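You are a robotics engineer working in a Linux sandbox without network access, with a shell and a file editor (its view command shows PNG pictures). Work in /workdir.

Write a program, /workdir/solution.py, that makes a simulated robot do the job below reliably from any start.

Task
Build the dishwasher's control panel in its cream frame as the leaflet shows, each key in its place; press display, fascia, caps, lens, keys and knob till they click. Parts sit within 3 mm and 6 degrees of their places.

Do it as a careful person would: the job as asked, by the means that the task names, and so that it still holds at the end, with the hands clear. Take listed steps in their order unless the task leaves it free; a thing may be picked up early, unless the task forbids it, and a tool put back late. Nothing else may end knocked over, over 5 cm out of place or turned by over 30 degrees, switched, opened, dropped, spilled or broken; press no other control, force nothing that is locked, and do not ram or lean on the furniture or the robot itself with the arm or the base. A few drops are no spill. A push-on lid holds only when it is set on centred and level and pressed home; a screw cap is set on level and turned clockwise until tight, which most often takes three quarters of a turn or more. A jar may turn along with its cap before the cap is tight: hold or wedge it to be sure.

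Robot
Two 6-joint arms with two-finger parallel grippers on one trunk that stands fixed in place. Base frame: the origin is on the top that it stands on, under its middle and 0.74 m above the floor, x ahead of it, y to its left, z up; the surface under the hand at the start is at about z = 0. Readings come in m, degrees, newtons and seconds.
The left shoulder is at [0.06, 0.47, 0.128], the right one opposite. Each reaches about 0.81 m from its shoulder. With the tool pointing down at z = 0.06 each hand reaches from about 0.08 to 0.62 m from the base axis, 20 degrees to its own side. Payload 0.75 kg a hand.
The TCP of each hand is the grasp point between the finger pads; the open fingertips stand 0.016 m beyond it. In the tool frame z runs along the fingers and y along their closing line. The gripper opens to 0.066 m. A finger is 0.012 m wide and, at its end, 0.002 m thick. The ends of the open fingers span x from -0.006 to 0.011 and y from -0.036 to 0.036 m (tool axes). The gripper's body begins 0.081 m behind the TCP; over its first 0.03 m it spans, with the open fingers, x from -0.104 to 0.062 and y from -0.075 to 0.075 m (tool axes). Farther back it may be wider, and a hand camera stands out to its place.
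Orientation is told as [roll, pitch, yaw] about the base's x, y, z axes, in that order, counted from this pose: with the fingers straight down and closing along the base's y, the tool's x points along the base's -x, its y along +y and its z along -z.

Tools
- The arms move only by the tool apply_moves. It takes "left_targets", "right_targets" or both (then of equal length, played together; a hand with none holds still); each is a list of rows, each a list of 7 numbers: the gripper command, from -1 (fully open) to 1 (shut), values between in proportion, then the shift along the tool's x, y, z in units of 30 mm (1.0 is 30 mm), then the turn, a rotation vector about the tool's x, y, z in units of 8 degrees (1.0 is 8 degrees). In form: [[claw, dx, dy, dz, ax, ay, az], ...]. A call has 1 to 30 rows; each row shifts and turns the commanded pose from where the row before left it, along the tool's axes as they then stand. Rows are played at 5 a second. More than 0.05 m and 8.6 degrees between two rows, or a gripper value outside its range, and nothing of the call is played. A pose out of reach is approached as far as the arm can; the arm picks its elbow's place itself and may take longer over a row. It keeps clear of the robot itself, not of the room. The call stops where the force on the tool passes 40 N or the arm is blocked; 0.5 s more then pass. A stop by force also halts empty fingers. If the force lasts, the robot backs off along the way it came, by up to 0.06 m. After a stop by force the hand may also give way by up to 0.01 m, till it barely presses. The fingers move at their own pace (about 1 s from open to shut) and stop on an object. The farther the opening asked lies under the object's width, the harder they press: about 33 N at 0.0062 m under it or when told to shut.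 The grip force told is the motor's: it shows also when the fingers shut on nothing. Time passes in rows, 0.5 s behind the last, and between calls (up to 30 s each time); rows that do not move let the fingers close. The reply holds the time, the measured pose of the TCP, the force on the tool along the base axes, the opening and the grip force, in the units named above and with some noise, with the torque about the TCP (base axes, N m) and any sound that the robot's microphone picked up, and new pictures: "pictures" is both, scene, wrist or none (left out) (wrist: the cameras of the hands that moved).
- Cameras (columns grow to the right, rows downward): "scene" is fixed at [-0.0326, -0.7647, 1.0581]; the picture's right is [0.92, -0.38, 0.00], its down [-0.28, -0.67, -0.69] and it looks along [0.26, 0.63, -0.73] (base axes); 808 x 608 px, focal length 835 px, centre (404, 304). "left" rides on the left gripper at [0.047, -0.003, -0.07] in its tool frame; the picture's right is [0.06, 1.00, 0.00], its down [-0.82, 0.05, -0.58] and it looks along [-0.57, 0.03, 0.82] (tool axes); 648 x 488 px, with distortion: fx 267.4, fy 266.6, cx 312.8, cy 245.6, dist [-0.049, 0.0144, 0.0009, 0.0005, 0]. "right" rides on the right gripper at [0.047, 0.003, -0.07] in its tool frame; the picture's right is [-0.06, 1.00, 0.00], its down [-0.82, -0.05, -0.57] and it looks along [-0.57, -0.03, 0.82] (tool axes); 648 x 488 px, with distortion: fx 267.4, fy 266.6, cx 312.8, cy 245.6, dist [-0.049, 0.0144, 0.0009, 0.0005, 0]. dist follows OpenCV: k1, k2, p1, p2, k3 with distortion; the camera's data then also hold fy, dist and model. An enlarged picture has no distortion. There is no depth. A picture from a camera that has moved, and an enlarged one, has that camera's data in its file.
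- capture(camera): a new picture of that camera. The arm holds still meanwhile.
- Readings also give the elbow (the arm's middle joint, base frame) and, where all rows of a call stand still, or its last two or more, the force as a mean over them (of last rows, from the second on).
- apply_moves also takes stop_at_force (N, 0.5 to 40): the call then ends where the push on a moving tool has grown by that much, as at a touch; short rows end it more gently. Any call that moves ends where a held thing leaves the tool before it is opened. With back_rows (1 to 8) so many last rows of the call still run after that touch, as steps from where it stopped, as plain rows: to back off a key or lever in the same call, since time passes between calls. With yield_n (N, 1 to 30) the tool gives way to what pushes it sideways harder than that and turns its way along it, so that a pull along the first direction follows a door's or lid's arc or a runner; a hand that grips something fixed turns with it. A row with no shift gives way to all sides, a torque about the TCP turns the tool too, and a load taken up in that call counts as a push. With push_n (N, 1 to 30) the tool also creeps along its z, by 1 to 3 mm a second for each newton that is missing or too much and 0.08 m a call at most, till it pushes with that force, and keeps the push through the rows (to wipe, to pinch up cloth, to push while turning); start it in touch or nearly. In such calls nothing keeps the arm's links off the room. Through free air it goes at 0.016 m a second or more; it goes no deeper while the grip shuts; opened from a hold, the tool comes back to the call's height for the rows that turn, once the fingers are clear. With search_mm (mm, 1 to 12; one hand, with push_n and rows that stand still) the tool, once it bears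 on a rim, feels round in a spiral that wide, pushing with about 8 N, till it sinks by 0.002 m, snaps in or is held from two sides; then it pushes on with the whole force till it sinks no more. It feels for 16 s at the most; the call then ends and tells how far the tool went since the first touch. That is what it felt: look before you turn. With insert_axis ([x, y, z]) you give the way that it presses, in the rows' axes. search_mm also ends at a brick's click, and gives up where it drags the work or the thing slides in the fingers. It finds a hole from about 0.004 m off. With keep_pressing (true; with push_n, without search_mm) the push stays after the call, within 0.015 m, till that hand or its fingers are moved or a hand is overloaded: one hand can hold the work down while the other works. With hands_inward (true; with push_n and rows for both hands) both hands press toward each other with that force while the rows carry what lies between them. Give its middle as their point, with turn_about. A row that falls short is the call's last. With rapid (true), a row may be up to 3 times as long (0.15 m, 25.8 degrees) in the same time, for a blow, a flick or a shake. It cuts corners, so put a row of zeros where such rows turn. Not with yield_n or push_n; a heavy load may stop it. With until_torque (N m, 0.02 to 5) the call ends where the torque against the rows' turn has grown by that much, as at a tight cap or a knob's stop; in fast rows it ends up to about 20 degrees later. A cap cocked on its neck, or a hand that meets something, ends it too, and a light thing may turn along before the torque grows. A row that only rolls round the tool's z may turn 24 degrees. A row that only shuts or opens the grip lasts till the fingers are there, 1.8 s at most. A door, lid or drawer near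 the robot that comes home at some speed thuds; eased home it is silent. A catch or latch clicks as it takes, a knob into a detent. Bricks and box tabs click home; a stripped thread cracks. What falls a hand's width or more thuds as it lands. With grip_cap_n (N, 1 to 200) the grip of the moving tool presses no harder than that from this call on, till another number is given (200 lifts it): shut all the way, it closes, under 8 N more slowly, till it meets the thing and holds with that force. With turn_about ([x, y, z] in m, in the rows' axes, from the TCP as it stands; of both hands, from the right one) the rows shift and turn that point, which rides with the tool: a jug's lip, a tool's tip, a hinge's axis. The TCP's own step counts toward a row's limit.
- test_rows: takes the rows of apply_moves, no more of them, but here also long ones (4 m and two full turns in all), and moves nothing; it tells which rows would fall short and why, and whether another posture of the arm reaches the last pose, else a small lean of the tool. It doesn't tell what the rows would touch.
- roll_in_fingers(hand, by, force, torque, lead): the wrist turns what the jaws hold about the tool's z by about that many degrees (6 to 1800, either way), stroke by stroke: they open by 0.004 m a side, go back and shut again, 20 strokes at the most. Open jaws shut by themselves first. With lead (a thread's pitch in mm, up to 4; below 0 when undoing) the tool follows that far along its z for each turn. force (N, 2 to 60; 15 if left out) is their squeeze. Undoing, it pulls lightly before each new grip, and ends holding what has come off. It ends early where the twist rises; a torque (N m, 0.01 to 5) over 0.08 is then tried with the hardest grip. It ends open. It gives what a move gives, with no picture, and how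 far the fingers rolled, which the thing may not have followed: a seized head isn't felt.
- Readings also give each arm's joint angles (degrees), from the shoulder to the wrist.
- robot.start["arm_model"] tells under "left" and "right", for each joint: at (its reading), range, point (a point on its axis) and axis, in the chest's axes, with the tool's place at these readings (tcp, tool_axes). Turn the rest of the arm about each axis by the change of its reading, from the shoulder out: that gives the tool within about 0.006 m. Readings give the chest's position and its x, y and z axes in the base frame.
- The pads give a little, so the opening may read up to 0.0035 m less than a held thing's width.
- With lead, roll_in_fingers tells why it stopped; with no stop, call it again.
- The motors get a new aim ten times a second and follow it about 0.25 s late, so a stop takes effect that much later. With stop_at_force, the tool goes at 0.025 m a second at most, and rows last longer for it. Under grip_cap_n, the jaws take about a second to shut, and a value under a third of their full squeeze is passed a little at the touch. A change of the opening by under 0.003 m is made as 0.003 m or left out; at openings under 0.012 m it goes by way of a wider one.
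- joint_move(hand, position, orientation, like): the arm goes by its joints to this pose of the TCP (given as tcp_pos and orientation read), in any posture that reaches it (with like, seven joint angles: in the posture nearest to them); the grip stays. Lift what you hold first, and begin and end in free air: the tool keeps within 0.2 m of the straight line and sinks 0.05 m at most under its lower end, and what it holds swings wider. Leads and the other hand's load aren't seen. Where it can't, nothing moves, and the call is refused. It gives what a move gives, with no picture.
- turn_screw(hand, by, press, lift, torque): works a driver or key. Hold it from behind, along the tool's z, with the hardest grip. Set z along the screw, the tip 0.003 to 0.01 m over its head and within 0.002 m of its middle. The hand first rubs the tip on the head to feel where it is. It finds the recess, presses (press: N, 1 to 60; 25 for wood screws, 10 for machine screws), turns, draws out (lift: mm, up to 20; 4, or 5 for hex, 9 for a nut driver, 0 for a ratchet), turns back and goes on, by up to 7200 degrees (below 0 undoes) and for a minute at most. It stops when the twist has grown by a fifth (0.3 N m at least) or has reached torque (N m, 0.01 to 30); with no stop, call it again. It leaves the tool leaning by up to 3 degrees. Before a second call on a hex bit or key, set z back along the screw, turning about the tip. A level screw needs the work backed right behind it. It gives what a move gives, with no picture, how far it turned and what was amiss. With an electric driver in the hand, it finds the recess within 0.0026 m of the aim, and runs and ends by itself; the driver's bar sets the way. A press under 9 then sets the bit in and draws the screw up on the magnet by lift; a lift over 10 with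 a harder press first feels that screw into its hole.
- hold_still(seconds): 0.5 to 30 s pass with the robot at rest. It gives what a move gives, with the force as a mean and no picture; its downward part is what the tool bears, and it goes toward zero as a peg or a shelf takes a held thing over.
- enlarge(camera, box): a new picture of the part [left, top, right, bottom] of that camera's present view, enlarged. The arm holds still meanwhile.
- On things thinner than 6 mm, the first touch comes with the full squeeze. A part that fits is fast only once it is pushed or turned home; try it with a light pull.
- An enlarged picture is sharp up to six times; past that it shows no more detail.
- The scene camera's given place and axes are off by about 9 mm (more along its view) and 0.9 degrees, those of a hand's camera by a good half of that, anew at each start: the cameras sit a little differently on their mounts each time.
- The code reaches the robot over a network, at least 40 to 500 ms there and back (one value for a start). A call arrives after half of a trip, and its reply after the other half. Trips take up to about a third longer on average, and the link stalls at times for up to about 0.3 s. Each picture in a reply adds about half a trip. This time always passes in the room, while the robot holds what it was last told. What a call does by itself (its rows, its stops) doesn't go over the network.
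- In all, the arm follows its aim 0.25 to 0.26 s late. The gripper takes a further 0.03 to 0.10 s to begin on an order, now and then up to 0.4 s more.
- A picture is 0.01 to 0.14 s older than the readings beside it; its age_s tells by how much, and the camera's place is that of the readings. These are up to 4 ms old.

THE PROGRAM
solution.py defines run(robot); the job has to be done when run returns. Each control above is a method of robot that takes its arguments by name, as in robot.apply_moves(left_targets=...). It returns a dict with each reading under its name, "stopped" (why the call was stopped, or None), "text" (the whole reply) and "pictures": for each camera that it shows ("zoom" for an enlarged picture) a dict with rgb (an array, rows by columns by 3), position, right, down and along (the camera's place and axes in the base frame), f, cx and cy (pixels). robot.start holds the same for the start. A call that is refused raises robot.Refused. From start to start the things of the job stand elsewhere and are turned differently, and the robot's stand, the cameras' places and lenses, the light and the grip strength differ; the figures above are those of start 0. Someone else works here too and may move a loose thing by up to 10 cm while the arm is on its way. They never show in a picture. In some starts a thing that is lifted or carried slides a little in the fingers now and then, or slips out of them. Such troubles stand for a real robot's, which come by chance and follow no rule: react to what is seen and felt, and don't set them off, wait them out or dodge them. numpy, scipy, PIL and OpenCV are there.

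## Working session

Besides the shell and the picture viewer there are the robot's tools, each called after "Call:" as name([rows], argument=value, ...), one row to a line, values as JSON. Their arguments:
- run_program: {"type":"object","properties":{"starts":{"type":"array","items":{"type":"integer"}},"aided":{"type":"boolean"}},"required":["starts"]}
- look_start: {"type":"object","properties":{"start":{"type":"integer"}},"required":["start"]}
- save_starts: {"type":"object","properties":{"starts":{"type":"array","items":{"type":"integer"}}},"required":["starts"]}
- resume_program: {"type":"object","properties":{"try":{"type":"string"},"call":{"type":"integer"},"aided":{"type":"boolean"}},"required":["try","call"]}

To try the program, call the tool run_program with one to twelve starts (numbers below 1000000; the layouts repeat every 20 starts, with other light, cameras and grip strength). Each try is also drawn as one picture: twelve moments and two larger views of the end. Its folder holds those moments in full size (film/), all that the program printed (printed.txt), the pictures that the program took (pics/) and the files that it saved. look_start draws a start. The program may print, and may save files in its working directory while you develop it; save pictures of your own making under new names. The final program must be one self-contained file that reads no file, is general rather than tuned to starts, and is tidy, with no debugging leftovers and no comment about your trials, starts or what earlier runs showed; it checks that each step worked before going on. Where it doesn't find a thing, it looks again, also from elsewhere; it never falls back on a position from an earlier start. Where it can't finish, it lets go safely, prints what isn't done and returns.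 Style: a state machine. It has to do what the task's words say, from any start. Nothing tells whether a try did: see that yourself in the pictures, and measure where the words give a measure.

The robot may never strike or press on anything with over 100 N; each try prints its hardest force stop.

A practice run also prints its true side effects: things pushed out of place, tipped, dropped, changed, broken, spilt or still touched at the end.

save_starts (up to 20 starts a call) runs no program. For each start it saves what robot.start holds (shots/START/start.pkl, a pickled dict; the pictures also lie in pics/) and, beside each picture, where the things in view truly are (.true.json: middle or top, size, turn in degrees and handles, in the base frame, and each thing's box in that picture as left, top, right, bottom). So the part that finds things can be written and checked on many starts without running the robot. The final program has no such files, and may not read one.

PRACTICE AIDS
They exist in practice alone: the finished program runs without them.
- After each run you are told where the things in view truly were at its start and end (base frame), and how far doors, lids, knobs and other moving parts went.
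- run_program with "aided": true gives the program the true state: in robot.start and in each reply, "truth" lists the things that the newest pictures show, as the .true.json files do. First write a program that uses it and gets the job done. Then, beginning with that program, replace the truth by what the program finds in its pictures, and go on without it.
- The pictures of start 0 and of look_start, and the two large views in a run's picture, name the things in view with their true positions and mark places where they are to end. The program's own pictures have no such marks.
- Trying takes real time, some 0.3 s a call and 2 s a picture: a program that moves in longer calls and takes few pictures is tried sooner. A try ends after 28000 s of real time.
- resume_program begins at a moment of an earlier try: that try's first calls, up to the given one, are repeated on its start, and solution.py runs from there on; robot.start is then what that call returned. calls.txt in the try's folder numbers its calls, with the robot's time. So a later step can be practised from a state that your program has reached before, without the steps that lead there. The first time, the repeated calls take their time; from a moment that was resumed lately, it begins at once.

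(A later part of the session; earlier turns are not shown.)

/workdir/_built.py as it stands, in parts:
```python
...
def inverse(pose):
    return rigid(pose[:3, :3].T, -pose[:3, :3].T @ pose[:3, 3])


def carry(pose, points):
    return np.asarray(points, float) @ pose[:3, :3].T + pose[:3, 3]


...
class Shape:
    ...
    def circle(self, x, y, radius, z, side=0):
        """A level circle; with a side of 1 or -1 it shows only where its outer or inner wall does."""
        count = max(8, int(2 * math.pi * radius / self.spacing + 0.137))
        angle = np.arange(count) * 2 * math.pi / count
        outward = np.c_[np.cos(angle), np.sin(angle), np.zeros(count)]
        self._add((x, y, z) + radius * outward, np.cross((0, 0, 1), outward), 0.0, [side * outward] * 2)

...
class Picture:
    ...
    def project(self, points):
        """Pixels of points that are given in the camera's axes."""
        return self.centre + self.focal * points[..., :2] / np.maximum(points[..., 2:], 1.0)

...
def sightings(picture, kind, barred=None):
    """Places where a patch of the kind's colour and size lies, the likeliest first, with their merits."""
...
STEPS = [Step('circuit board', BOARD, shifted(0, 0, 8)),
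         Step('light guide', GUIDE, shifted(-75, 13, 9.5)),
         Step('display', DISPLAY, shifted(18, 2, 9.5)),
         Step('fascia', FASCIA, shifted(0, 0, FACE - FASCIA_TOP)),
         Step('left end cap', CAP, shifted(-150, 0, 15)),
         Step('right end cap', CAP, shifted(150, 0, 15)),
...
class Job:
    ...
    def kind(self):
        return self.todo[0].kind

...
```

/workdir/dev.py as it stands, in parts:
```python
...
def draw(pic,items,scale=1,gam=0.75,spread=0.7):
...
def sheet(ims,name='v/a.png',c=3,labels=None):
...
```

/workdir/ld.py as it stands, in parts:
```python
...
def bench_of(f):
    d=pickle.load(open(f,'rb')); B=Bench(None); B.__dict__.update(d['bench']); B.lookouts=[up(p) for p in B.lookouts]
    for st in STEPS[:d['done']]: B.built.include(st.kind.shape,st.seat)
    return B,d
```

```bash
cd /workdir && cat dbg.py mk.py vf.py ld.py lg.sh sm.py; ls runs | tail -20
```

```text
# ======================= development wrapper
import pickle, io, os, base64, time as _time
np.set_printoptions(precision=2,suppress=True,linewidth=200)
LOG=open('log.txt','w'); FITS=[]; NCALL=[0]; CLOCK=[0]; JOB=[None]; STATE=['']
def log(*a): __import__('builtins').print(f'[{NCALL[0]} {CLOCK[0]:.0f}s]',*a,file=LOG,flush=True)
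NAMES={'circuit board':'circuit board','light guide':'light guide','display':'display module','fascia':'panel fascia','end cap':'end cap','lens':'display lens','power key':'power key','option key':'option key','start key':'start key','dial ring':'dial ring','knob':'programme knob'}
TF=[None];LAST=[None];LM=['']
def truth(T):
    J=JOB[0]
    for t in T:
        if t['name']=='panel frame': TF[0]=planar(1000*t['centre'][0],1000*t['centre'][1],22,t['yaw'])
    if TF[0] is None or not J.todo: return
    st=J.todo[0]; c=[]
    for t in T:
        if t['name']==NAMES[st.kind.name]:
            p=carry(inverse(TF[0]@st.seat),1000*np.array(t['centre'])); c.append((np.linalg.norm(p),p,t))
    LAST[0]=[t for _,_,t in c]
    if STATE[0] in('search','look_near','approach'):
        if c and J.lying is not None:
            _,p,t=min(c,key=lambda q:np.linalg.norm(1000*np.array(q[2]['centre'][:2])-J.lying[:2,3])); m=('   LOST',carry(inverse(TF[0]),1000*np.array(t['centre'])),'yaw',round(t['yaw']-yaw_of(TF[0])),'tilt',t['tilt'])
            if str(m)!=LM[0]: log(*m)
            LM[0]=str(m)
    elif c:
        _,p,t=min(c,key=lambda q:q[0]); log('   TRUE %.1f %.1f foot %.1f top %.1f'%(p[0],p[1],*(1000*np.array(t['foot_top_z'])-22-st.seat[2,3])),'yaw',round(t['yaw']-yaw_of(TF[0]),2),'tilt',t['tilt'])
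class Spy:
    def __init__(s,r): s._r=r; s.start=r.start; s.Refused=r.Refused
    def __getattr__(s,n):
        def f(**k):
            NCALL[0]+=1; r=getattr(s._r,n)(**k); CLOCK[0]=r.get('clock',CLOCK[0])
            if r.get('truth') and r.get('pictures') and STATE[0]!='survey': truth(r['truth'])
            extra=[l for l in r['text'].split('\n') if l.strip() and not l.startswith(('left joints','right joints','truth','stops so far','left_','right_','clock','chest','picture'))]
            if n not in('capture','enlarge') and extra: log('   SAYS',' | '.join(extra).replace('the commanded pose is now the measured one','').replace('(the readings are from after the stop)',''))
            return r
        return f
_fi=Fit.__init__
def _fit(s,pictures,shape,guess,doubt,reaches=(8,4,3),blockers=(),start=None):
    _fi(s,pictures,shape,guess,doubt,reaches,blockers,start)
    if STATE[0]=='survey' or len(pictures)>1: return
    p=pictures[0]
    if not hasattr(p,'n'):
        p.n=p.call; cv2.imwrite(f'p{p.n:04d}.jpg',np.round(p.rgb).astype('uint8')[:,:,::-1],[cv2.IMWRITE_JPEG_QUALITY,97])
    J=JOB[0]; name='built' if shape is J.bench.built else 'part'
    FITS.append(dict(n=p.n,state=STATE[0],step=len(STEPS)-len(J.todo),what=name,pic={k:(np.packbits(v) if k=='free' else v) for k,v in vars(p).items() if k!='rgb'},guess=guess,pose=s.pose,doubt=doubt,share=s.share,count=s.count,blockers=[b[1] for b in blockers],hand=J.arm.pose,frame=J.bench.frame,opening=J.arm.opening))
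    log(f'   fit {name} p{p.n} n={s.count} share={s.share:.2f} moved',twist_of(inverse(guess)@s.pose),'strain %.1f'%s.strain)
Fit.__init__=_fit
_placed=Arm.placed
def _plc(a,d):
    p=_placed(a,d); p.call=NCALL[0]; return p
Arm.placed=_plc
_play=Arm.play
def _pl(a,aims):
    r=_play(a,aims); J=JOB[0]; o=''
    if STATE[0] in VERBOSE and J.todo and len(aims):
        t=twist_of(inverse(J.seat)@a.pose@(J.held if J.held is not None else inverse(shifted(z=J.kind.face[2])@J.grip.turn)))
        log('   play',len(aims),o or '',t,'F',a.force,'open %.0f'%a.opening)
    return r
Arm.play=_pl
VERBOSE=('align','insert','press','feel')
_me=Job.measure
def _mea(J,*a,**k):
    r=_me(J,*a,**k); log('   EST',twist_of(inverse(J.seat)@J.arm.pose@J.held),'held',twist_of(J.grip.pose@J.held)); return r
Job.measure=_mea
_fm=Job.feel_mat
def _fma(J):
    z=J.lying[2,3]; _fm(J); log('   MAT seen %.1f felt %.1f'%(z-22,J.lying[2,3]-22),J.arm.force)
Job.feel_mat=_fma
def _pk(p): return {**vars(p),'rgb':cv2.imencode('.jpg',np.round(p.rgb).astype('uint8'),[cv2.IMWRITE_JPEG_QUALITY,95])[1],'free':cv2.imencode('.png',p.free)[1]}
def _up(pd):
    p=Picture.__new__(Picture); p.__dict__.update(pd); p.rgb=cv2.imdecode(pd['rgb'],1).astype('float32'); p.free=cv2.imdecode(pd['free'],0); return p
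def _dump(J):
    d={k:v for k,v in vars(J).items() if k not in('start','bench','todo','arms','arm','grip','survey')}
    d['arms']=[{k:(vars(v) if k=='chain' else v) for k,v in vars(a).items() if k!='robot'} for a in J.arms]
    d['arm']=J.arms.index(J.arm); d['done']=len(STEPS)-len(J.todo); d['call']=NCALL[0]; d['grip']=J.grip and vars(J.grip); B=J.bench
    d['bench']=dict(site=B.site,frame=B.frame,doubt=B.doubt,lookouts=[_pk(p) for p in B.lookouts],ruled_out=[])
    return pickle.dumps(d)
def _load(robot,b):
    d=pickle.loads(b); J=Job.__new__(Job); done=d.pop('done'); NCALL[0]=d.pop('call'); J.__dict__.update(d); J.arms=[]
    for ad in d['arms']:
        a=Arm.__new__(Arm); a.__dict__.update(ad); a.robot=robot; a.chain=Chain.__new__(Chain); a.chain.__dict__.update(ad['chain']); J.arms.append(a)
    J.bench=B=Bench(None); B.__dict__.update(d['bench']); B.lookouts=[_up(p) for p in B.lookouts]; J.grip=J.grip and Grip(**J.grip)
    J.arm=J.arms[d['arm']]; J.todo=STEPS[done:]
    for st in STEPS[:done]: B.built.include(st.kind.shape,st.seat)
    return J
_hunt=Bench.hunt
def _hu(B,pictures,kind,around):
    t0=_time.process_time(); r=_hunt(B,pictures,kind,around); J=JOB[0]
    pickle.dump(dict(pics=[_pk(p) for p in pictures],step=len(STEPS)-len(J.todo),around=around,frame=B.frame,truth=LAST[0],tf=TF[0],found=r),open(f'hunt{NCALL[0]:04d}.pkl','wb'))
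    log('   HUNT',None if r is None else (carry(inverse(B.frame)@r,(0,0,kind.face[2]/2)),'yaw %.0f tilt %.0f'%(yaw_of(inverse(B.frame)@r),tilt_of(r))),'%.0fs'%(_time.process_time()-t0)); return r
Bench.hunt=_hu
_cs=colour_shares
def colour_shares(p,k,pose):
    r=_cs(p,k,pose); log('   colour %.2f %.2f'%tuple(r)); return r
_mv=Arm.move
def _mov(a,*g,**k):
    _mv(a,*g,**k); m=np.linalg.norm((a.pose-g[-1])[:3,3])
    if m>9 and not k.get('touching'): log('   MISS %.0f'%m,(a.pose-g[-1])[:3,3])
Arm.move=_mov
# emulated drops: DROPS = share of steps in which the fingers open at a random moment of the carry
import random as _rnd
DROP=dict(step=None,left=None)
_ca=Arm._call
def _cal(a,control,**k):
    J=JOB[0]; key=a.side+'_targets'
    if DROPS and control=='apply_moves' and J and J.held is not None and STATE[0] in('bring','align','set_down'):
        n=len(STEPS)-len(J.todo)
        if DROP['step']!=n:
            _rnd.seed(int(1e6*abs(a.told[0,3]))); DROP.update(step=n,left=_rnd.choice(DROPAT) if n in DROPS else None,leg=0)
        f=__import__('sys')._getframe(); names=[]
        while f: names.append(f.f_code.co_name); f=f.f_back
        if DROP['left'] is not None and 'carry_to' in names:
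            DROP['leg']+=1; rows=k[key]
            if DROP['leg']>=DROP['left'] and (STATE[0]=='bring' or DROP['left']==1):
                cut=_rnd.randint(max(1,len(rows)//4),max(1,len(rows)-2)); DROP['left']=None; op=claw_for(J.grip.width+6)
                rows=rows[:cut]+[[op]+r[1:] for r in rows[cut:cut+2]]; log('   DROP at row',cut,'of',len(k[key]))
                _ca(a,control,**{key:rows}); r=_ca(a,control,**{key:[[1,0,0,0,0,0,0]]}); r['stopped']='dropped on purpose'; return r
    return _ca(a,control,**k)
Arm._call=_cal
# emulated bad insertions: BAD = {step: how many times}
_ins=Job.insert
def _insert(J):
    n=len(STEPS)-len(J.todo)
    if BAD.get(n,0)>0:
        BAD[n]-=1; _rnd.seed(int(1e6*abs(J.arm.told[0,3]))); a=_rnd.uniform(0,6.283); r=_rnd.choice((1.5,2.5,4,7)); off=(r*math.cos(a),0.6*r*math.sin(a)); log('   DROP bad insert',np.array(off))
        J.arm.move(shifted(*J.seat[:3,:2]@off)@J.over_seat(J.kind.entry-2),pace=3,touching=True); J.let_go(); return 'check'
    return _ins(J)
Job.insert=_insert
_to=Job.touch
def _touch(J,*a):
    r=_to(J,*a); log('   FELT %.1f'%r[1]); return r
Job.touch=_touch
def _wrap(name):
    f=getattr(Job,name)
    def g(J):
        STATE[0]=name
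        if name in('find','recover','bring'): open(f's{NCALL[0]:04d}_{name}.pkl','wb').write(_dump(J))
        log(name.upper(),J.todo[0].name if J.todo else '',J.arm.side)
        if name=='find' and len(STEPS)-len(J.todo)>=UPTO: return 'finish'
        try: return f(J)
        except Trouble as t: raise
    setattr(Job,name,g)
for _n in STATES: _wrap(_n)
def run(robot):
    robot=Spy(robot)
    if RESUME: J=_load(robot,base64.b64decode(RESUME)); first=J.survey; J.survey=lambda:FIRST
    else: J=Job(robot)
    JOB[0]=J
    global print
    import builtins; _p=builtins.print; print=lambda *a:(log('PRINT',*a),_p(*[str(x)[:70] for x in a]))
    try: J.run()
    finally:
        pickle.dump(FITS,open('fits.pkl','wb')); log('friction',[a.friction for a in J.arms])
import sys,glob,base64,re
# mk.py [upto] [statefile]   |   mk.py final
code=''.join(open(f).read() for f in sorted(glob.glob('/workdir/src/*.py')))
a=sys.argv[1:]
if a[:1]!=['final']:
    job=code[code.index('class Job'):]; states=sorted(set(re.findall(r"'(\w+)'",job)+['recover'])&set(re.findall(r'    def (\w+)\(self\)',job)))
    import os; code+='\nDROPS=%s\nDROPAT=%s\nBAD=%s\n'%(os.environ.get('DROPS','()'),os.environ.get('DROPAT','(1,2,2)'),os.environ.get('BAD','{}'))
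    code+=f"\nSTATES={states}\nUPTO={int(a[0]) if a else 99}\n"
    code+="RESUME=%r\nFIRST=%r\n"%((base64.b64encode(open(a[1],'rb').read()).decode(),a[1][:-4].split('_')[-1]) if len(a)>1 else ('',''))
    code+=open('/workdir/dbg.py').read(); print(states)
open('/workdir/solution.py','w').write(code)
from dev import *
def load(run):
    run=sorted(glob.glob(f'/workdir/runs/{run}*'))[0]; F=pickle.load(open(run+'/fits.pkl','rb'))
    for f in F: f['run']=run
    return F
def pic(f):
    p=Picture.__new__(Picture);p.__dict__.update(f['pic']);p.rgb=cv2.imread(f"{f['run']}/p{f['n']:04d}.jpg")[:,:,::-1].astype('float32')
    p.free=np.unpackbits(f['pic']['free']).reshape(p.rgb.shape[:2]);return p
def built(k):
    b=Shape().include(FRAME.shape)
    for st in STEPS[:k]: b.include(st.kind.shape,st.seat)
    return b
def item(f,which='pose'):
    k=f['step'];part=STEPS[min(k,13)].kind.shape
    return (part,f[which],[(built(k),b) for b in f['blockers']]) if f['what']=='part' else (built(k),f[which],[(part,b) for b in f['blockers']])
if __name__=='__main__':
    ims=[];lab=[]
    for a in sys.argv[1:]:
        if '_' in a: F=load(a); continue
        raw=a.endswith('r'); n=int(a.rstrip('rg')); fs=[f for f in F if f['n']==n]
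        last={f['what']:f for f in fs}.values()
        ims.append(draw(pic(fs[0]),[] if raw else [item(f,'guess' if a.endswith('g') else 'pose') for f in last]));lab.append(f"{a} {fs[0]['state']}")
    sheet(ims,labels=lab,c=2 if len(ims)==4 else 3)
from dev import *
def up(pd):
    p=Picture.__new__(Picture); p.__dict__.update(pd); p.rgb=cv2.imdecode(pd['rgb'],1).astype('float32'); p.free=cv2.imdecode(pd['free'],0); return p
def bench_of(f):
    d=pickle.load(open(f,'rb')); B=Bench(None); B.__dict__.update(d['bench']); B.lookouts=[up(p) for p in B.lookouts]
    for st in STEPS[:d['done']]: B.built.include(st.kind.shape,st.seat)
    return B,d
#!/bin/bash
# lg.sh RUN_startS from to : compact log between call numbers
awk -v a=${2:-0} -v b=${3:-9999} '{n=substr($1,2)+0} n>=a&&n<=b' runs/$1/log.txt | grep -v " play " | awk '{k=$3" "$4" "$5} !($3=="fit"&&k==p){print} {p=k}' | cut -c1-${W:-150}
import sys,re,glob
# one line a step: sm.py RUN
for d in sorted(glob.glob(f'runs/{sys.argv[1]}*')):
    print('==',d[5:]); cur=None; out=[]; ev=[]; npush=0
    for l in open(d+'/log.txt'):
        m=re.match(r'\[(\d+) (\d+)s\] +(\w+)(.*)',l)
        if not m: continue
        n,t,k,rest=m.groups(); rest=rest.strip()
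        if k=='FIND':
            nm=rest.rsplit(' ',1)[0]
            if nm!=cur:
                if cur is not None: print('  ',cur[:9].ljust(9),' '.join(ev))
                cur=nm; ev=[f'@{n}']
        if k.isupper() and k not in('TRUE','EST','MAT','SAYS','PRINT','LOST','HUNT','MISS','DROP','FELT'): state=k; np_=0
        if k=='FELT': ev.append('f'+rest)
        if k=='DROP': ev.append('DROP')
        if k=='HUNT': ev.append('HUNT'+('-' if 'None' in rest else '+'))
        if k=='MAT': ev.append('m'+'/'.join(re.findall(r'-?\d+\.\d',rest)[:2]))
        if k=='play' and state=='INSERT':
            v=[float(x) for x in re.findall(r'-?\d+\.?\d*',rest)]
            if v[0]>20: ev.append('RUB%.1f'%v[3])
            elif np_==0: ev.append('in(%.1f,%.1f,%.1f)'%tuple(v[1:4]))
            np_+=1
        if k=='SAYS':
            if 'heard' in rest: ev.append(re.search(r'heard: *([\w ,]+)',rest).group(1).strip()); want=state=='PRESS'
            if 'limit at' in rest: ev.append('STOP'+re.search(r'limit at (\d+)',rest).group(1))
        elif k=='play' and ev and ev[-1]=='snap' and state=='PRESS':
            v=[float(x) for x in re.findall(r'-?\d+\.?\d*',rest)]; ev[-1]='snap(%.0fN z%.1f)'%(v[9],v[3])
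        if k=='PRINT': ev.append(f'<<{n}:'+rest.split(': ',1)[-1][-45:]+'>>')
        if k=='fit' and float(re.search(r'share=(\S+)',rest).group(1))<0.7 and state not in('SEARCH','APPROACH','BRING','ALIGN'): ev.append(f"{state[:3].lower()}-{rest.split()[0]}{rest.split()[1]}={re.search(r'share=(\S+)',rest).group(1)}")
    print('  ',(cur or '')[:9].ljust(9),' '.join(ev),f'end {t}s')
017_start9
018_start0
018_start11
018_start6
019_start11
019_start14
019_start15
019_start6
020_start16
020_start17
020_start18
020_start19
021_start20
021_start21
021_start22
021_start24
021_start25
021_start26
021_start27
021_start28
```

```bash
cd /workdir && python3 sm.py 021 | cut -c1-420; cat dev.py
```

```text
== 021_start20
   circuit b @48 in(1.7,0.9,8.1) RUB0.5 f0.8 f0.4
   light gui @85 m1.3/1.1 in(0.8,0.6,0.7) f0.2 f0.5
   display   @117 m0.7/1.1 in(0.7,0.9,1.4) f1.3 snap(19N z0.0)
   fascia    @149 in(-0.6,0.2,3.2) che-builtp179=0.38 <<179:it does not sit in its place>> loo-builtp185=0.38 loo-builtp185=0.37 loo-builtp185=0.36 loo-builtp185=0.37 HUNT+ STOP43 in(2.9,0.6,14.8) <<202:t 43 N (the readings are from after the stop)>> <<210:the part is not where it was seen>> HUNT+ in(1.1,0.9,1.9) f1.1 snap(31N z0.7)
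   left end  @248 m0.3/1.8 in(-0.2,0.2,2.1) f1.8 snap(24N z0.2)
   right end @282 m0.8/0.5 in(-1.6,0.5,9.7) RUB9.7 RUB1.5 f1.2 snap(19N z0.1)
   lens      @321 m2.4/2.6 in(-0.9,-0.2,2.9) f1.5 snap(20N z0.5)
   On/Off ke @359 m0.7/0.7 m-1.2/1.5 snap in(-0.4,-0.4,0.5)
   Half key  @406 m0.9/0.6 m1.0/4.0 in(0.6,0.0,1.7) f1.0 snap(14N z1.1)
   Dry key   @457 m1.1/0.7 m1.0/2.4 in(0.1,-0.4,1.6) f1.5 snap(16N z1.2)
   Delay key @505 <<509:the part is not where it was seen>> loo-builtp515=0.00 HUNT- <<518:the part is not where it was seen>> loo-builtp524=0.00 HUNT- m0.6/1.0 in(-0.2,0.3,6.0) snap RUB0.4
   Start key @555 m-0.2/0.4 in(-0.7,0.7,3.9) snap(12N z-0.0) f-0.0
   dial ring @592 m-0.4/0.6 in(-2.0,0.5,4.5) RUB0.0 f-0.9 f-0.9 f-0.9
   knob      @644 m0.0/0.5 in(-0.4,0.3,7.8) RUB7.8 RUB8.1 <<666:it did not go in>> in(-1.4,0.2,4.2) f-0.0 snap(32N z-1.5) <<697:The panel is built.>> end 1135s
== 021_start21
   circuit b @50 in(0.5,0.8,0.4) f0.6 f1.4
   light gui @80 m-0.0/0.5 in(3.6,1.4,3.9) RUB1.3 f0.1 f0.4
   display   @113 m-0.1/0.7 in(0.5,0.1,2.3) f1.5 snap(23N z0.3)
   fascia    @146 in(-0.8,0.1,3.0) f0.8 snap(26N z0.5)
   left end  @174 m-1.0/0.9 in(0.0,0.7,6.6) RUB2.6 f2.2 snap(22N z1.3)
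   right end @209 m1.8/2.2 in(0.2,-0.3,1.6) f2.4 snap(28N z1.3)
   lens      @243 m0.5/1.1 in(0.6,0.4,3.4) f1.6 snap(29N z0.3)
   On/Off ke @280 m0.7/1.5 m1.1/2.1 in(0.5,0.4,1.5) f1.7 snap(14N z1.6)
   Half key  @335 m1.3/1.3 m1.5/1.9 in(-0.1,0.1,1.7) che-partp377=0.60 <<377:it does not sit in its place>> HUNT+ <<391:the fingers did not get hold of it>> HUNT- m1.3/1.3 m1.5/1.8 snap in(-2.8,-1.6,3.9)
   Dry key   @437 m1.1/2.0 in(-2.5,0.4,7.7) RUB6.5 snap(13N z2.6) f0.9
   Delay key @474 <<477:the part is not where it was seen>> loo-builtp483=0.00 HUNT- <<486:the part is not where it was seen>> loo-builtp492=0.00 HUNT- <<495:the part is not where it was seen>> loo-builtp501=0.00 HUNT- <<502:the fingers cannot get at the part>> HUNT- <<508:the fingers cannot get at the part>> HUNT- <<514:the fingers cannot get at the part>> loo-builtp519=0.67 HUNT+ <<522:the part is not where it was 
== 021_start22
   circuit b @48 in(-0.0,-0.1,0.6) f1.0 f0.3
   light gui @79 m0.8/0.6 in(-0.0,0.4,1.6) f0.2 f0.1
   display   @115 m0.4/0.7 in(0.2,0.2,2.7) RUB1.8 f2.3 STOP43 <<152:it did not click>> f2.5 STOP40 <<166:it did not click>> <<176:something is in the way of the fingers>> <<178:something is in the way of the hand>> <<180:something is in the way of the hand>> <<182:something is in the way of the hand>> HUNT+ in(-1.4,0.7,3.8) RUB0.7 f1.2 snap(20N z0.2)
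   fascia    @223 in(0.3,-0.5,1.2) che-builtp242=0.00 f0.6 snap(23N z-0.8)
   left end  @248 m-1.0/0.2 in(1.1,1.1,8.8) RUB8.9 RUB1.4 f2.1 snap(30N z0.6)
   right end @290 <<294:the part is not where it was seen>> loo-builtp300=0.00 HUNT+ in(-1.5,0.5,8.7) RUB8.7 RUB8.5 <<323:it did not go in>> m0.8/1.1 in(-0.5,0.3,6.3) RUB1.0 f1.6 snap(19N z1.2)
   lens      @367 m0.0/0.5 in(0.6,0.2,2.2) f1.3 snap(35N z-0.3)
   On/Off ke @407 m-1.0/-0.2 in(-1.4,0.8,5.9) RUB1.9 f1.3 snap(15N z1.7)
   Half key  @443 m0.5/0.4 in(-1.1,0.6,5.9) RUB2.1 f1.3 snap(15N z0.9)
   Dry key   @481 m0.0/-0.1 in(-3.6,1.1,7.1) RUB1.4 f1.3 snap(11N z1.2)
   Delay key @518 m-0.1/-0.6 in(-2.6,1.0,7.0) RUB1.6 snap(10N z0.5) f0.5
   Start key @551 m-0.0/0.1 in(-2.4,0.1,2.6) f5.0 snap(25N z-0.3)
   dial ring @583 m-1.3/-0.3 in(-0.2,-0.0,1.2) f-0.6 f-0.8 f-0.7
   knob      @631 m0.3/-0.7 in(-0.9,1.2,8.1) RUB8.4 RUB8.2 <<660:it did not go in>> in(-0.3,0.1,0.4) f0.2 snap(29N z-1.8) <<687:The panel is built.>> end 1095s
== 021_start24
   circuit b @49 in(0.4,0.8,1.2) f0.7 f0.7
   light gui @83 m1.1/1.1 in(1.3,0.8,1.3) f0.2 f0.2
   display   @121 m0.6/1.0 in(3.7,1.0,4.1) RUB2.7 RUB1.5 f1.4 snap(31N z0.2)
   fascia    @165 in(-0.6,-0.3,1.6) f0.5 snap(29N z-0.7)
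   left end  @204 m-0.2/1.5 in(0.2,0.3,1.9) f1.7 snap(26N z0.7)
   right end @238 m1.1/0.7 in(-0.4,0.3,5.4) RUB3.7 f1.2 snap(18N z-0.2)
   lens      @275 m1.4/1.5 in(0.6,-0.3,3.5) f1.5 snap(28N z0.3)
   On/Off ke @311 m0.2/0.7 m0.4/0.9 in(0.4,0.5,1.1) f0.8 snap(11N z1.0)
   Half key  @363 m1.0/0.7 m0.8/0.8 in(-0.3,-0.6,1.9) snap(12N z1.3) f0.4
   Dry key   @411 m1.2/1.2 in(-0.9,0.5,6.2) RUB1.9 snap(11N z1.6) f-0.1
   Delay key @448 m0.9/1.0 in(0.1,-0.3,2.2) snap(4N z1.2) f0.3
   Start key @481 m0.1/0.7 in(-0.2,0.4,1.5) f0.9 snap(10N z-0.2)
   dial ring @514 m-0.3/0.5 in(-0.7,0.4,2.6) RUB0.9 f-1.1 f-1.1 f-1.2
   knob      @566 m0.1/0.8 in(-0.4,-0.0,2.5) f0.5 snap(37N z-1.2) <<606:The panel is built.>> end 934s
== 021_start25
   circuit b @47 in(0.2,0.4,0.3) f0.7 f0.6
   light gui @76 m0.1/0.1 in(-0.3,0.8,3.7) RUB3.8 RUB3.8 <<102:it did not go in>> in(-0.3,0.2,3.9) RUB2.9 RUB2.9 <<115:it did not go in>> m0.8/0.9 in(0.7,0.6,0.2) f0.5 f0.5
   display   @152 m-0.3/0.5 in(0.6,0.2,1.2) f1.5 snap(23N z0.4)
   fascia    @183 in(1.4,-0.1,4.1) RUB2.8 che-builtp212=0.00 f1.1 snap(24N z1.4)
   left end  @218 <<222:the part is not where it was seen>> loo-builtp228=0.00 HUNT+ in(-0.4,1.2,3.7) f2.5 snap(35N z1.1)
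   right end @260 m2.4/2.5 in(-1.4,0.7,10.1) RUB10.2 RUB1.8 f1.7 snap(20N z0.7)
   lens      @299 m-0.5/-0.3 in(0.8,0.7,2.7) f1.4 snap(35N z0.1)
   On/Off ke @333 m1.0/1.8 m0.5/1.0 snap in(0.5,-0.1,0.3)
   Half key  @370 m1.1/1.2 m0.7/0.8 in(-0.2,-1.1,2.7) snap(2N z0.4) f0.4
   Dry key   @419 m1.7/1.9 m0.9/3.9 in(0.0,0.3,1.8) snap(12N z1.3) f1.3
   Delay key @471 m2.3/2.1 m0.8/3.2 in(0.1,0.5,1.9) f1.6 snap(9N z0.4)
   Start key @527 m0.4/1.6 in(-0.5,0.7,3.0) f1.1 snap(15N z0.0)
   dial ring @566 m0.3/1.4 in(-0.8,-0.0,0.3) f-1.7 f-1.6 f-1.5
   knob      @621 m1.3/1.9 in(0.1,-0.8,3.5) f0.4 snap(27N z-0.8) <<657:The panel is built.>> end 1230s
== 021_start26
   circuit b @49 in(-0.3,-0.4,1.2) f0.5 f0.2
   light gui @84 m0.7/0.6 in(-0.3,0.2,0.8) f0.3 f0.6
   display   @120 m0.4/0.6 in(-0.3,-0.3,3.2) RUB2.5 RUB1.9 f1.3 snap(28N z0.1)
   fascia    @158 in(1.0,0.2,1.8) f1.7 snap(23N z0.7)
   left end  @190 m0.4/0.9 in(0.1,0.1,1.6) f1.5 snap(15N z0.2)
   right end @224 m1.9/1.9 in(-1.1,0.6,9.0) RUB9.1 RUB1.1 f2.1 snap(22N z1.0)
   lens      @266 m1.0/0.9 in(0.1,-0.1,3.1) f1.1 snap(24N z-0.5)
   On/Off ke @308 m0.6/1.5 m0.2/1.5 snap in(0.4,0.1,0.5)
   Half key  @346 <<350:the part is not where it was seen>> HUNT- m1.3/1.6 m0.7/3.1 in(0.3,0.5,1.8) f1.4 snap(10N z0.3)
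   Dry key   @406 m1.3/1.6 in(-0.2,0.3,1.6) che-partp437=0.69 f1.7 snap(10N z2.5)
   Delay key @444 <<447:the part is not where it was seen>> loo-builtp453=0.00 HUNT- <<456:the part is not where it was seen>> loo-builtp462=0.00 HUNT- <<465:the part is not where it was seen>> loo-builtp471=0.00 HUNT- <<472:the part is not in sight>> m1.0/1.7 in(0.1,-0.4,1.8) snap(12N z1.2) f0.4
   Start key @527 m0.3/1.6 in(0.0,-0.2,2.8) f1.5 snap(16N z0.5)
   dial ring @565 m0.6/1.9 in(0.1,0.7,0.9) f-0.5 f-0.5 f-0.4
   knob      @611 m1.5/2.1 in(-0.4,-0.5,0.3) f-0.1 snap(22N z-1.3) <<648:The panel is built.>> end 1067s
== 021_start27
   circuit b @48 in(0.7,0.2,2.0) f1.2 f0.9
   light gui @79 m1.5/1.6 in(0.8,0.2,1.1) f0.8 f0.7
   display   @111 m0.8/1.2 in(1.0,0.9,1.3) f1.9 snap(30N z0.4)
   fascia    @143 in(-0.2,-0.5,5.3) RUB2.2 che-builtp172=0.00 f2.2 snap(29N z2.5)
   left end  @181 m-0.2/2.2 in(-0.5,0.7,1.9) f2.2 snap(17N z1.5)
   right end @213 m1.1/1.4 in(-0.1,0.2,2.4) f1.7 snap(15N z0.9)
   lens      @248 m1.9/2.6 in(-0.5,0.7,2.2) f1.7 snap(22N z0.6)
   On/Off ke @283 m0.3/1.6 m0.3/1.1 in(0.5,0.4,1.6) che-partp330=0.68 f1.8 snap(15N z0.8)
   Half key  @336 m1.1/1.6 <<354:the part is not where it was seen>> HUNT+ in(3.6,1.2,7.2) RUB2.0 snap(12N z1.8) f0.9
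   Dry key   @399 m1.3/1.6 m0.8/1.1 in(0.1,-0.1,2.0) f2.0 snap(13N z1.1)
   Delay key @448 m1.5/1.5 m0.8/0.8 in(-0.1,-0.1,1.8) f1.9 snap(11N z0.9)
   Start key @499 m-0.1/1.3 in(0.2,0.3,1.5) f1.5 snap(9N z0.4)
   dial ring @535 m0.5/1.2 in(-1.0,0.2,3.6) RUB0.0 f-0.3 f-0.5 f-0.6
   knob      @583 m0.5/1.6 in(-1.2,0.4,0.9) f0.8 snap(27N z-0.8) <<619:The panel is built.>> end 1166s
== 021_start28
   circuit b @48 in(-1.1,-1.1,1.4) f1.2 f0.9
   light gui @78 m1.1/1.3 in(-0.3,1.0,0.7) f0.8 f0.7
   display   @110 m0.8/1.0 in(0.2,-0.3,1.3) f1.4 snap(15N z0.3)
   fascia    @145 in(0.2,-2.2,4.0) RUB0.6 f1.1 snap(18N z1.4)
   left end  @184 m0.4/1.9 in(0.0,0.2,1.6) f2.2 snap(27N z0.9)
   right end @220 <<224:the part is not where it was seen>> loo-builtp230=0.00 HUNT+ in(-0.6,0.6,2.4) f1.8 snap(26N z0.3)
   lens      @269 m1.4/2.3 in(1.4,0.1,1.8) f1.7 snap(21N z0.6)
   On/Off ke @307 m0.4/0.7 m-0.3/0.8 in(0.6,-0.3,1.0) f0.5 snap(3N z-0.5)
   Half key  @355 m1.0/1.0 m0.8/0.5 in(0.2,0.2,1.8) f1.7 snap(14N z0.6)
   Dry key   @409 m0.8/1.0 m0.9/1.9 in(0.7,1.0,2.0) f1.7 snap(17N z0.2)
   Delay key @462 m0.8/0.7 m0.9/0.7 in(0.1,0.1,2.1) f1.7 snap(10N z0.7)
   Start key @518 m-0.4/1.0 in(-0.5,0.0,1.9) f1.8 snap(13N z0.7)
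   dial ring @555 m0.8/2.5 in(0.2,-0.1,0.1) f-0.8 f-0.6 f-0.6
   knob      @605 m1.4/2.5 in(0.1,-0.7,3.2) f1.1 snap(23N z-0.4) <<647:The panel is built.>> end 1283s
import glob,pickle,sys,os
def load_src(upto=None):
    code=''.join(open(f).read() for f in sorted(glob.glob('/workdir/src/*.py')) if upto is None or os.path.basename(f)[0]<=upto)
    open('/workdir/_built.py','w').write(code)
load_src()
from _built import *
def draw(pic,items,scale=1,gam=0.75,spread=0.7):
    im=(255*(np.clip(pic.rgb,0,255)/255.)**gam).astype('uint8')[:,:,::-1].copy()
    im[pic.free==0]=(im[pic.free==0]*0.6+np.array([60,0,40])).astype('uint8')
    if scale!=1: im=cv2.resize(im,None,fx=scale,fy=scale,interpolation=cv2.INTER_CUBIC)
    for it in items:
        sh,pose=it[:2]
        t=Trace(pic,sh,pose,3,it[2] if len(it)>2 else ())
        if not len(t.points): continue
        for p,h in zip(t.pixels,t.hits(pose)):
            cv2.circle(im,tuple(int(v) for v in ((p+0.5)*scale-0.5)*16),16,(0,255,255) if h else (0,0,255),-1,cv2.LINE_AA,4)
    return im
def sheet(ims,name='v/a.png',c=3,labels=None):
    H=max(i.shape[0] for i in ims);W=max(i.shape[1] for i in ims); out=[]
    for k,i in enumerate(ims):
        o=np.zeros((H,W,3),np.uint8);o[:i.shape[0],:i.shape[1]]=i
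        if labels: cv2.putText(o,str(labels[k]),(5,18),0,0.55,(255,255,0),2)
        out.append(o)
    c=min(c,len(out))
    while len(out)%c: out.append(out[0]*0)
    cv2.imwrite('/workdir/'+name,np.vstack([np.hstack(out[i:i+c]) for i in range(0,len(out),c)]))
def ortho(pic,pose,x0,x1,y0,y1,z,res=6,grid=10):
    xs=np.arange(x0,x1,1/res);ys=np.arange(y1,y0,-1/res)
    X,Y=np.meshgrid(xs,ys);P=np.dstack([X,Y,X*0+z])
    uv=pic.project(carry(inverse(pic.pose)@pose,P))
    im=pic.colours(uv)*pic.shows(uv,0)[...,None]
    im=(255*(np.clip(im,0,255)/255.)**0.7).astype('uint8')[:,:,::-1].copy()
    if grid:
        for x in np.arange(np.ceil(x0/grid)*grid,x1,grid):
            u=int(round((x-x0)*res));im[::3,u]=(0,255,255);cv2.putText(im,'%g'%x,(u+2,12),0,0.4,(0,0,255))
        for y in np.arange(np.ceil(y0/grid)*grid,y1,grid):
            v=min(int(round((y1-y)*res)),im.shape[0]-1);im[v,::3]=(0,255,255);cv2.putText(im,'%g'%y,(2,v-2),0,0.4,(0,0,255))
    return im
def aspic(d):
    p=Picture.__new__(Picture);p.__dict__.update(d);p.rgb=p.rgb.astype(np.float32);return p
def hand(x,y,z,yaw,lean=0): return planar(x,y,z,yaw)@turned('y',-lean)@DOWN
class Fake:
    Refused=KeyError
    def __init__(s,n): s.start=pickle.load(open(f'/workdir/shots/{n%20}/start.pkl','rb'))
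np.set_printoptions(precision=2,suppress=True,linewidth=200)
```

View /workdir/start0/pics/000_scene.png

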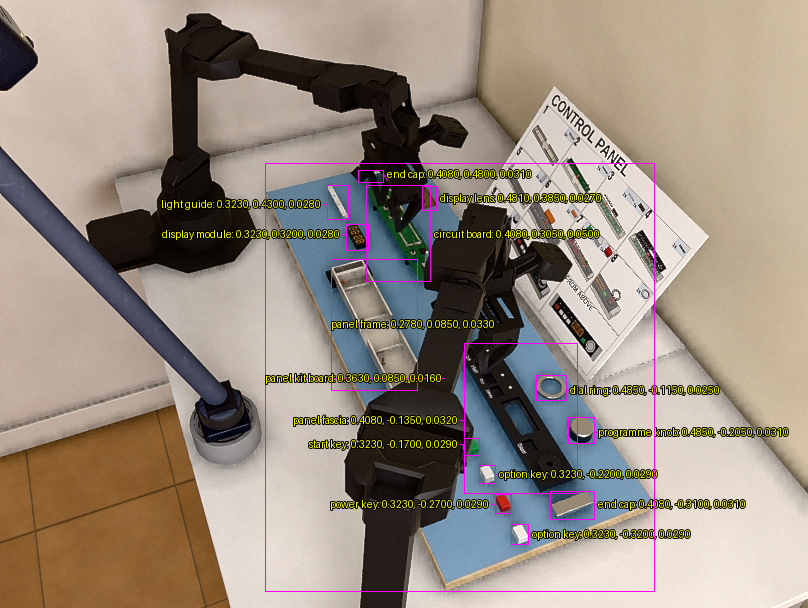

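```bash
cd /workdir && ./lg.sh 021_start20 503 530; ./lg.sh 021_start26 344 356;  ./lg.sh 021_start26 442 490; ls runs/021_start26/s*find*
```

```text
[504 818s]    SAYS heard: snap
[505 820s] ADVANCE Dry key left
[505 820s] FIND Delay key left
[505 820s] APPROACH Delay key left
[509 834s]    LOST [206.  45.   7.] yaw 1 tilt 0
[509 834s]    fit part p509 n=55 share=0.31 moved [-1.12  0.34  0.08  0.02 -0.01  0.16] strain 0.4
[509 834s]    colour 0.95 0.45
[509 834s] PRINT Delay key: the part is not where it was seen
[509 834s] LOOK_NEAR Delay key right
[516 843s]    fit built p515 n=0 share=0.00 moved [0. 0. 0. 0. 0. 0.] strain 0.0
[516 843s]    HUNT None 7s
[516 843s] FIND Delay key right
[516 843s] APPROACH Delay key right
[518 860s]    fit part p518 n=80 share=0.30 moved [-1.26 -0.3  -0.18  0.03 -0.02 -0.65] strain 0.5
[518 860s]    colour 1.00 0.58
[518 860s] PRINT Delay key: the part is not where it was seen
[518 860s] LOOK_NEAR Delay key right
[525 869s]    fit built p524 n=0 share=0.00 moved [0. 0. 0. 0. 0. 0.] strain 0.0
[525 869s]    HUNT None 8s
[525 869s] FIND Delay key right
[525 869s] APPROACH Delay key right
[527 890s]    LOST [206.  46.   7.] yaw 1 tilt 0
[527 890s]    fit part p527 n=54 share=0.96 moved [ 0.31  0.67  0.65  0.07 -0.01 -3.32] strain 1.2
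[527 890s]    colour 1.00 0.12
[527 890s] GRASP Delay key right
[529 894s]    MAT seen 0.6 felt 1.0 [ 0.9 -0.6  6.5]
[346 580s] CHECK On/Off key left
[346 580s] ADVANCE On/Off key left
[346 580s] FIND Half key left
[346 580s] APPROACH Half key left
[350 592s]    LOST [205.  45.   7.] yaw 0 tilt 0
[350 592s]    fit part p350 n=98 share=0.66 moved [ 0.2  -0.19  1.51  0.09  0.02 -2.37] strain 1.3
[350 592s]    colour 1.00 0.00
[350 592s] PRINT Half key: the part is not where it was seen
[350 592s] LOOK_NEAR Half key right
[442 738s]    FELT 1.7
[443 739s]    SAYS heard: snap
[444 741s] ADVANCE Dry key right
[444 741s] FIND Delay key right
[444 741s] APPROACH Delay key right
[447 751s]    LOST [205.  45.   7.] yaw 0 tilt 0
[447 751s]    fit part p447 n=67 share=0.13 moved [-0.16  1.17  0.69 -0.04  0.   -3.99] strain 1.5
[447 751s]    colour 1.00 0.58
[447 751s] PRINT Delay key: the part is not where it was seen
[447 751s] LOOK_NEAR Delay key right
[454 759s]    fit built p453 n=0 share=0.00 moved [0. 0. 0. 0. 0. 0.] strain 0.0
[454 759s]    HUNT None 7s
[454 759s] FIND Delay key right
[454 759s] APPROACH Delay key right
[456 775s]    fit part p456 n=70 share=0.43 moved [-1.27  0.36 -0.46  0.05 -0.    0.9 ] strain 0.6
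[456 775s]    colour 0.99 0.45
[456 775s] PRINT Delay key: the part is not where it was seen
[456 775s] LOOK_NEAR Delay key right
[463 784s]    fit built p462 n=0 share=0.00 moved [0. 0. 0. 0. 0. 0.] strain 0.0
[463 784s]    HUNT None 7s
[463 784s] FIND Delay key right
[463 784s] APPROACH Delay key right
[465 803s]    fit part p465 n=55 share=0.24 moved [-0.16  0.5   0.01  0.   -0.    0.96] strain 0.4
[465 803s]    colour 0.95 0.41
[465 803s] PRINT Delay key: the part is not where it was seen
[465 803s] LOOK_NEAR Delay key right
[472 810s]    fit built p471 n=0 share=0.00 moved [0. 0. 0. 0. 0. 0.] strain 0.0
[472 810s]    HUNT None 8s
[472 810s] FIND Delay key right
[472 810s] PRINT Delay key: the part is not in sight
[472 810s] SEARCH Delay key right
[489 847s] FIND Delay key left
[489 847s] APPROACH Delay key left
runs/021_start26/s0049_find.pkl
runs/021_start26/s0084_find.pkl
runs/021_start26/s0120_find.pkl
runs/021_start26/s0158_find.pkl
runs/021_start26/s0190_find.pkl
runs/021_start26/s0224_find.pkl
runs/021_start26/s0266_find.pkl
runs/021_start26/s0308_find.pkl
runs/021_start26/s0346_find.pkl
runs/021_start26/s0357_find.pkl
runs/021_start26/s0406_find.pkl
runs/021_start26/s0444_find.pkl
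runs/021_start26/s0454_find.pkl
runs/021_start26/s0463_find.pkl
runs/021_start26/s0472_find.pkl
runs/021_start26/s0489_find.pkl
runs/021_start26/s0527_find.pkl
runs/021_start26/s0565_find.pkl
runs/021_start26/s0611_find.pkl
```

```bash
cd /workdir && cat > t20.py <<'E'
from ld import *
B,d=bench_of(sys.argv[1]); kind=STEPS[d['done']].kind
ims=[]
for p in B.lookouts:
    im=draw(p,[])
    for m,pose in sightings(p,kind,B.in_frame):
        uv=p.project(carry(inverse(p.pose)@pose,(0,0,kind.face[2])))
        cv2.circle(im,tuple(int(v) for v in uv),14,(0,0,255),1); cv2.putText(im,'%.2f'%m,(int(uv[0])+14,int(uv[1])),0,0.5,(0,0,255),1)
        print(len(ims),'%.2f'%m,carry(inverse(B.frame),pose[:3,3]))
    ims.append(im)
sheet([cv2.resize(i,None,fx=.8,fy=.8) for i in ims],c=3)
E
python3 t20.py runs/021_start26/s0444_find.pkl
```

```text
0 0.98 [201.46  45.45  -0.32]
0 0.52 [176.32 196.44  -0.76]
0 0.47 [179.56 212.61  -0.8 ]
1 0.98 [203.87  46.72  -0.32]
1 0.48 [187.2  188.1   -0.73]
1 0.48 [181.98 213.88  -0.8 ]
1 0.45 [212.04 213.29  -0.79]
2 0.56 [297.39 205.26  -0.71]
2 0.55 [281.41 204.5   -0.72]
2 0.54 [286.65 220.77  -0.76]
2 0.49 [217.66 197.5   -0.74]
3 0.99 [205.16  44.58  -0.31]
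3 0.56 [295.71 205.02  -0.71]
3 0.53 [279.44 210.26  -0.74]
3 0.51 [185.36 209.83  -0.79]
4 0.71 [197.18  42.47  -0.31]
5 0.46 [178.94 191.19  -0.74]
5 0.43 [177.81 215.16  -0.81]
5 0.42 [201.69 218.29  -0.81]
5 0.40 [204.91 192.41  -0.73]
8 0.99 [206.3   45.54  -0.31]
8 0.54 [280.49 213.22  -0.75]
8 0.46 [186.4  212.79  -0.8 ]
8 0.45 [199.71 185.39  -0.71]
9 0.97 [204.35  43.53  -0.31]
9 0.56 [291.   201.79  -0.71]
9 0.50 [195.76 183.28  -0.71]
9 0.47 [216.8  204.29  -0.76]
```

View /workdir/v/a.png

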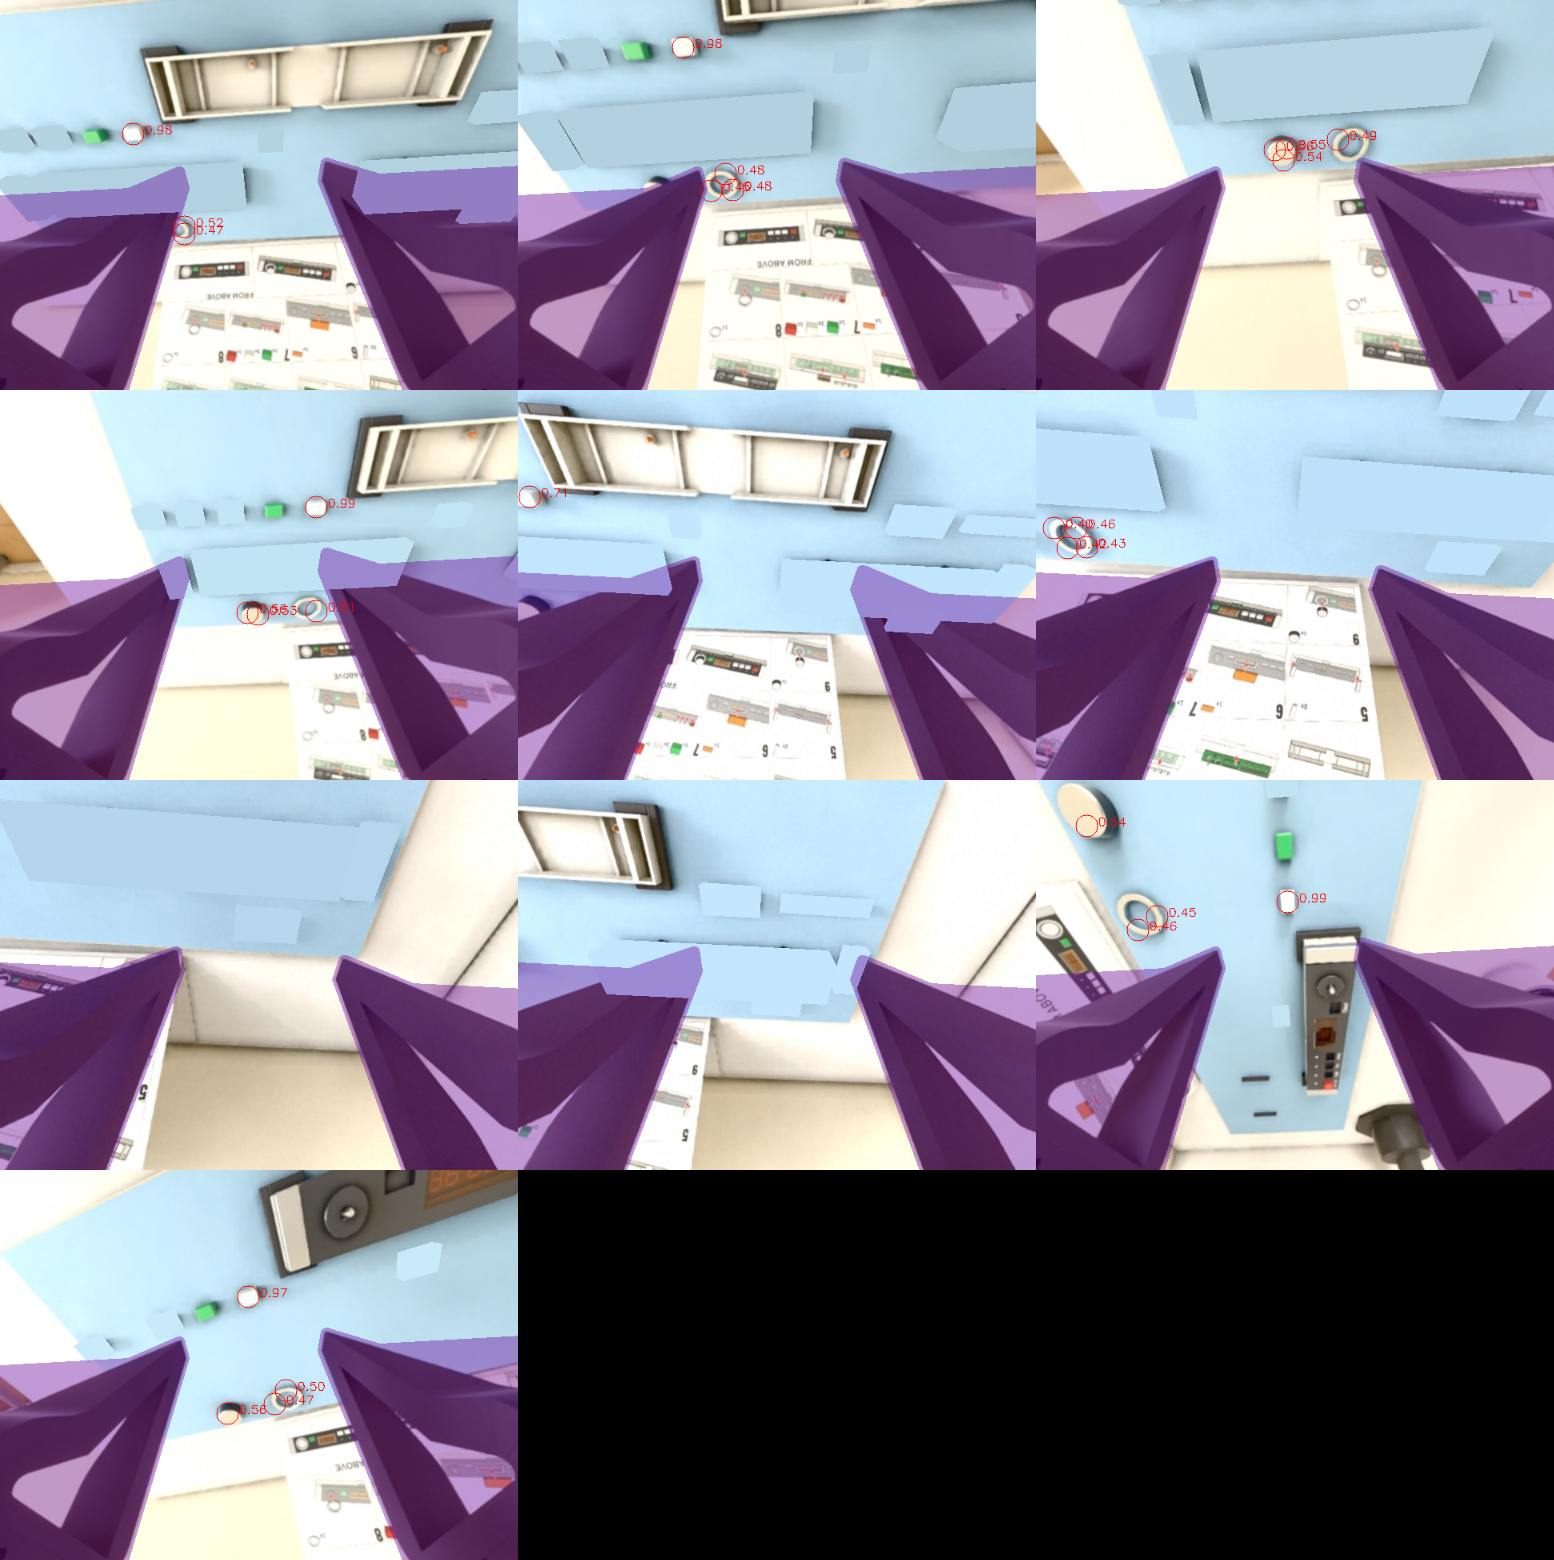

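```bash
cd /workdir && python3 vf.py 021_start26 350 350r 021_start21 377 377r 021_start27 354 330 ; ./lg.sh 021_start27 345 365; ./lg.sh 021_start20 455 470
```

```text
[345 668s] SET_DOWN Half key right
[350 679s] APPROACH Half key right
[353 689s]    MISS 9 [-0.86  0.57 -9.04]
[354 689s]    LOST [ 74. 126.   7.] yaw -11 tilt 0
[354 689s]    fit part p354 n=82 share=0.15 moved [ 0.32 -0.11  0.03  0.01 -0.    1.46] strain 0.5
[354 689s]    colour 0.00 0.00
[354 689s] PRINT Half key: the part is not where it was seen
[354 689s] LOOK_NEAR Half key left
[361 699s]    fit built p360 n=846 share=0.96 moved [ 0.67  0.21 -0.27  0.23  0.15 -0.03] strain 0.6
[361 699s]    colour 1.00 0.00
[361 699s]    HUNT (array([ 73.31, 125.83,   7.94]), 'yaw -11 tilt 1') 1s
[361 699s] APPROACH Half key left
[363 706s]    fit part p363 n=50 share=1.00 moved [ 0.08 -0.57 -0.14 -1.33 -0.61  0.12] strain 0.6
[363 706s]    colour 1.00 0.00
[363 706s] GRASP Half key left
[455 739s]    FELT 1.0
[456 740s]    SAYS heard: snap
[457 742s] ADVANCE Half key left
[457 742s] FIND Dry key left
[457 742s] APPROACH Dry key left
[461 756s]    LOST [406.  45.   7.] yaw 0 tilt 0
[461 756s]    fit part p461 n=91 share=0.66 moved [ 0.53 -0.04  1.11 -0.    0.01 -2.21] strain 1.1
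[461 756s]    colour 1.00 0.00
[461 756s] GRASP Dry key right
[464 761s]    MAT seen 1.1 felt 0.7 [-1.1 -1.4  7. ]
[466 764s] SET_DOWN Dry key right
```

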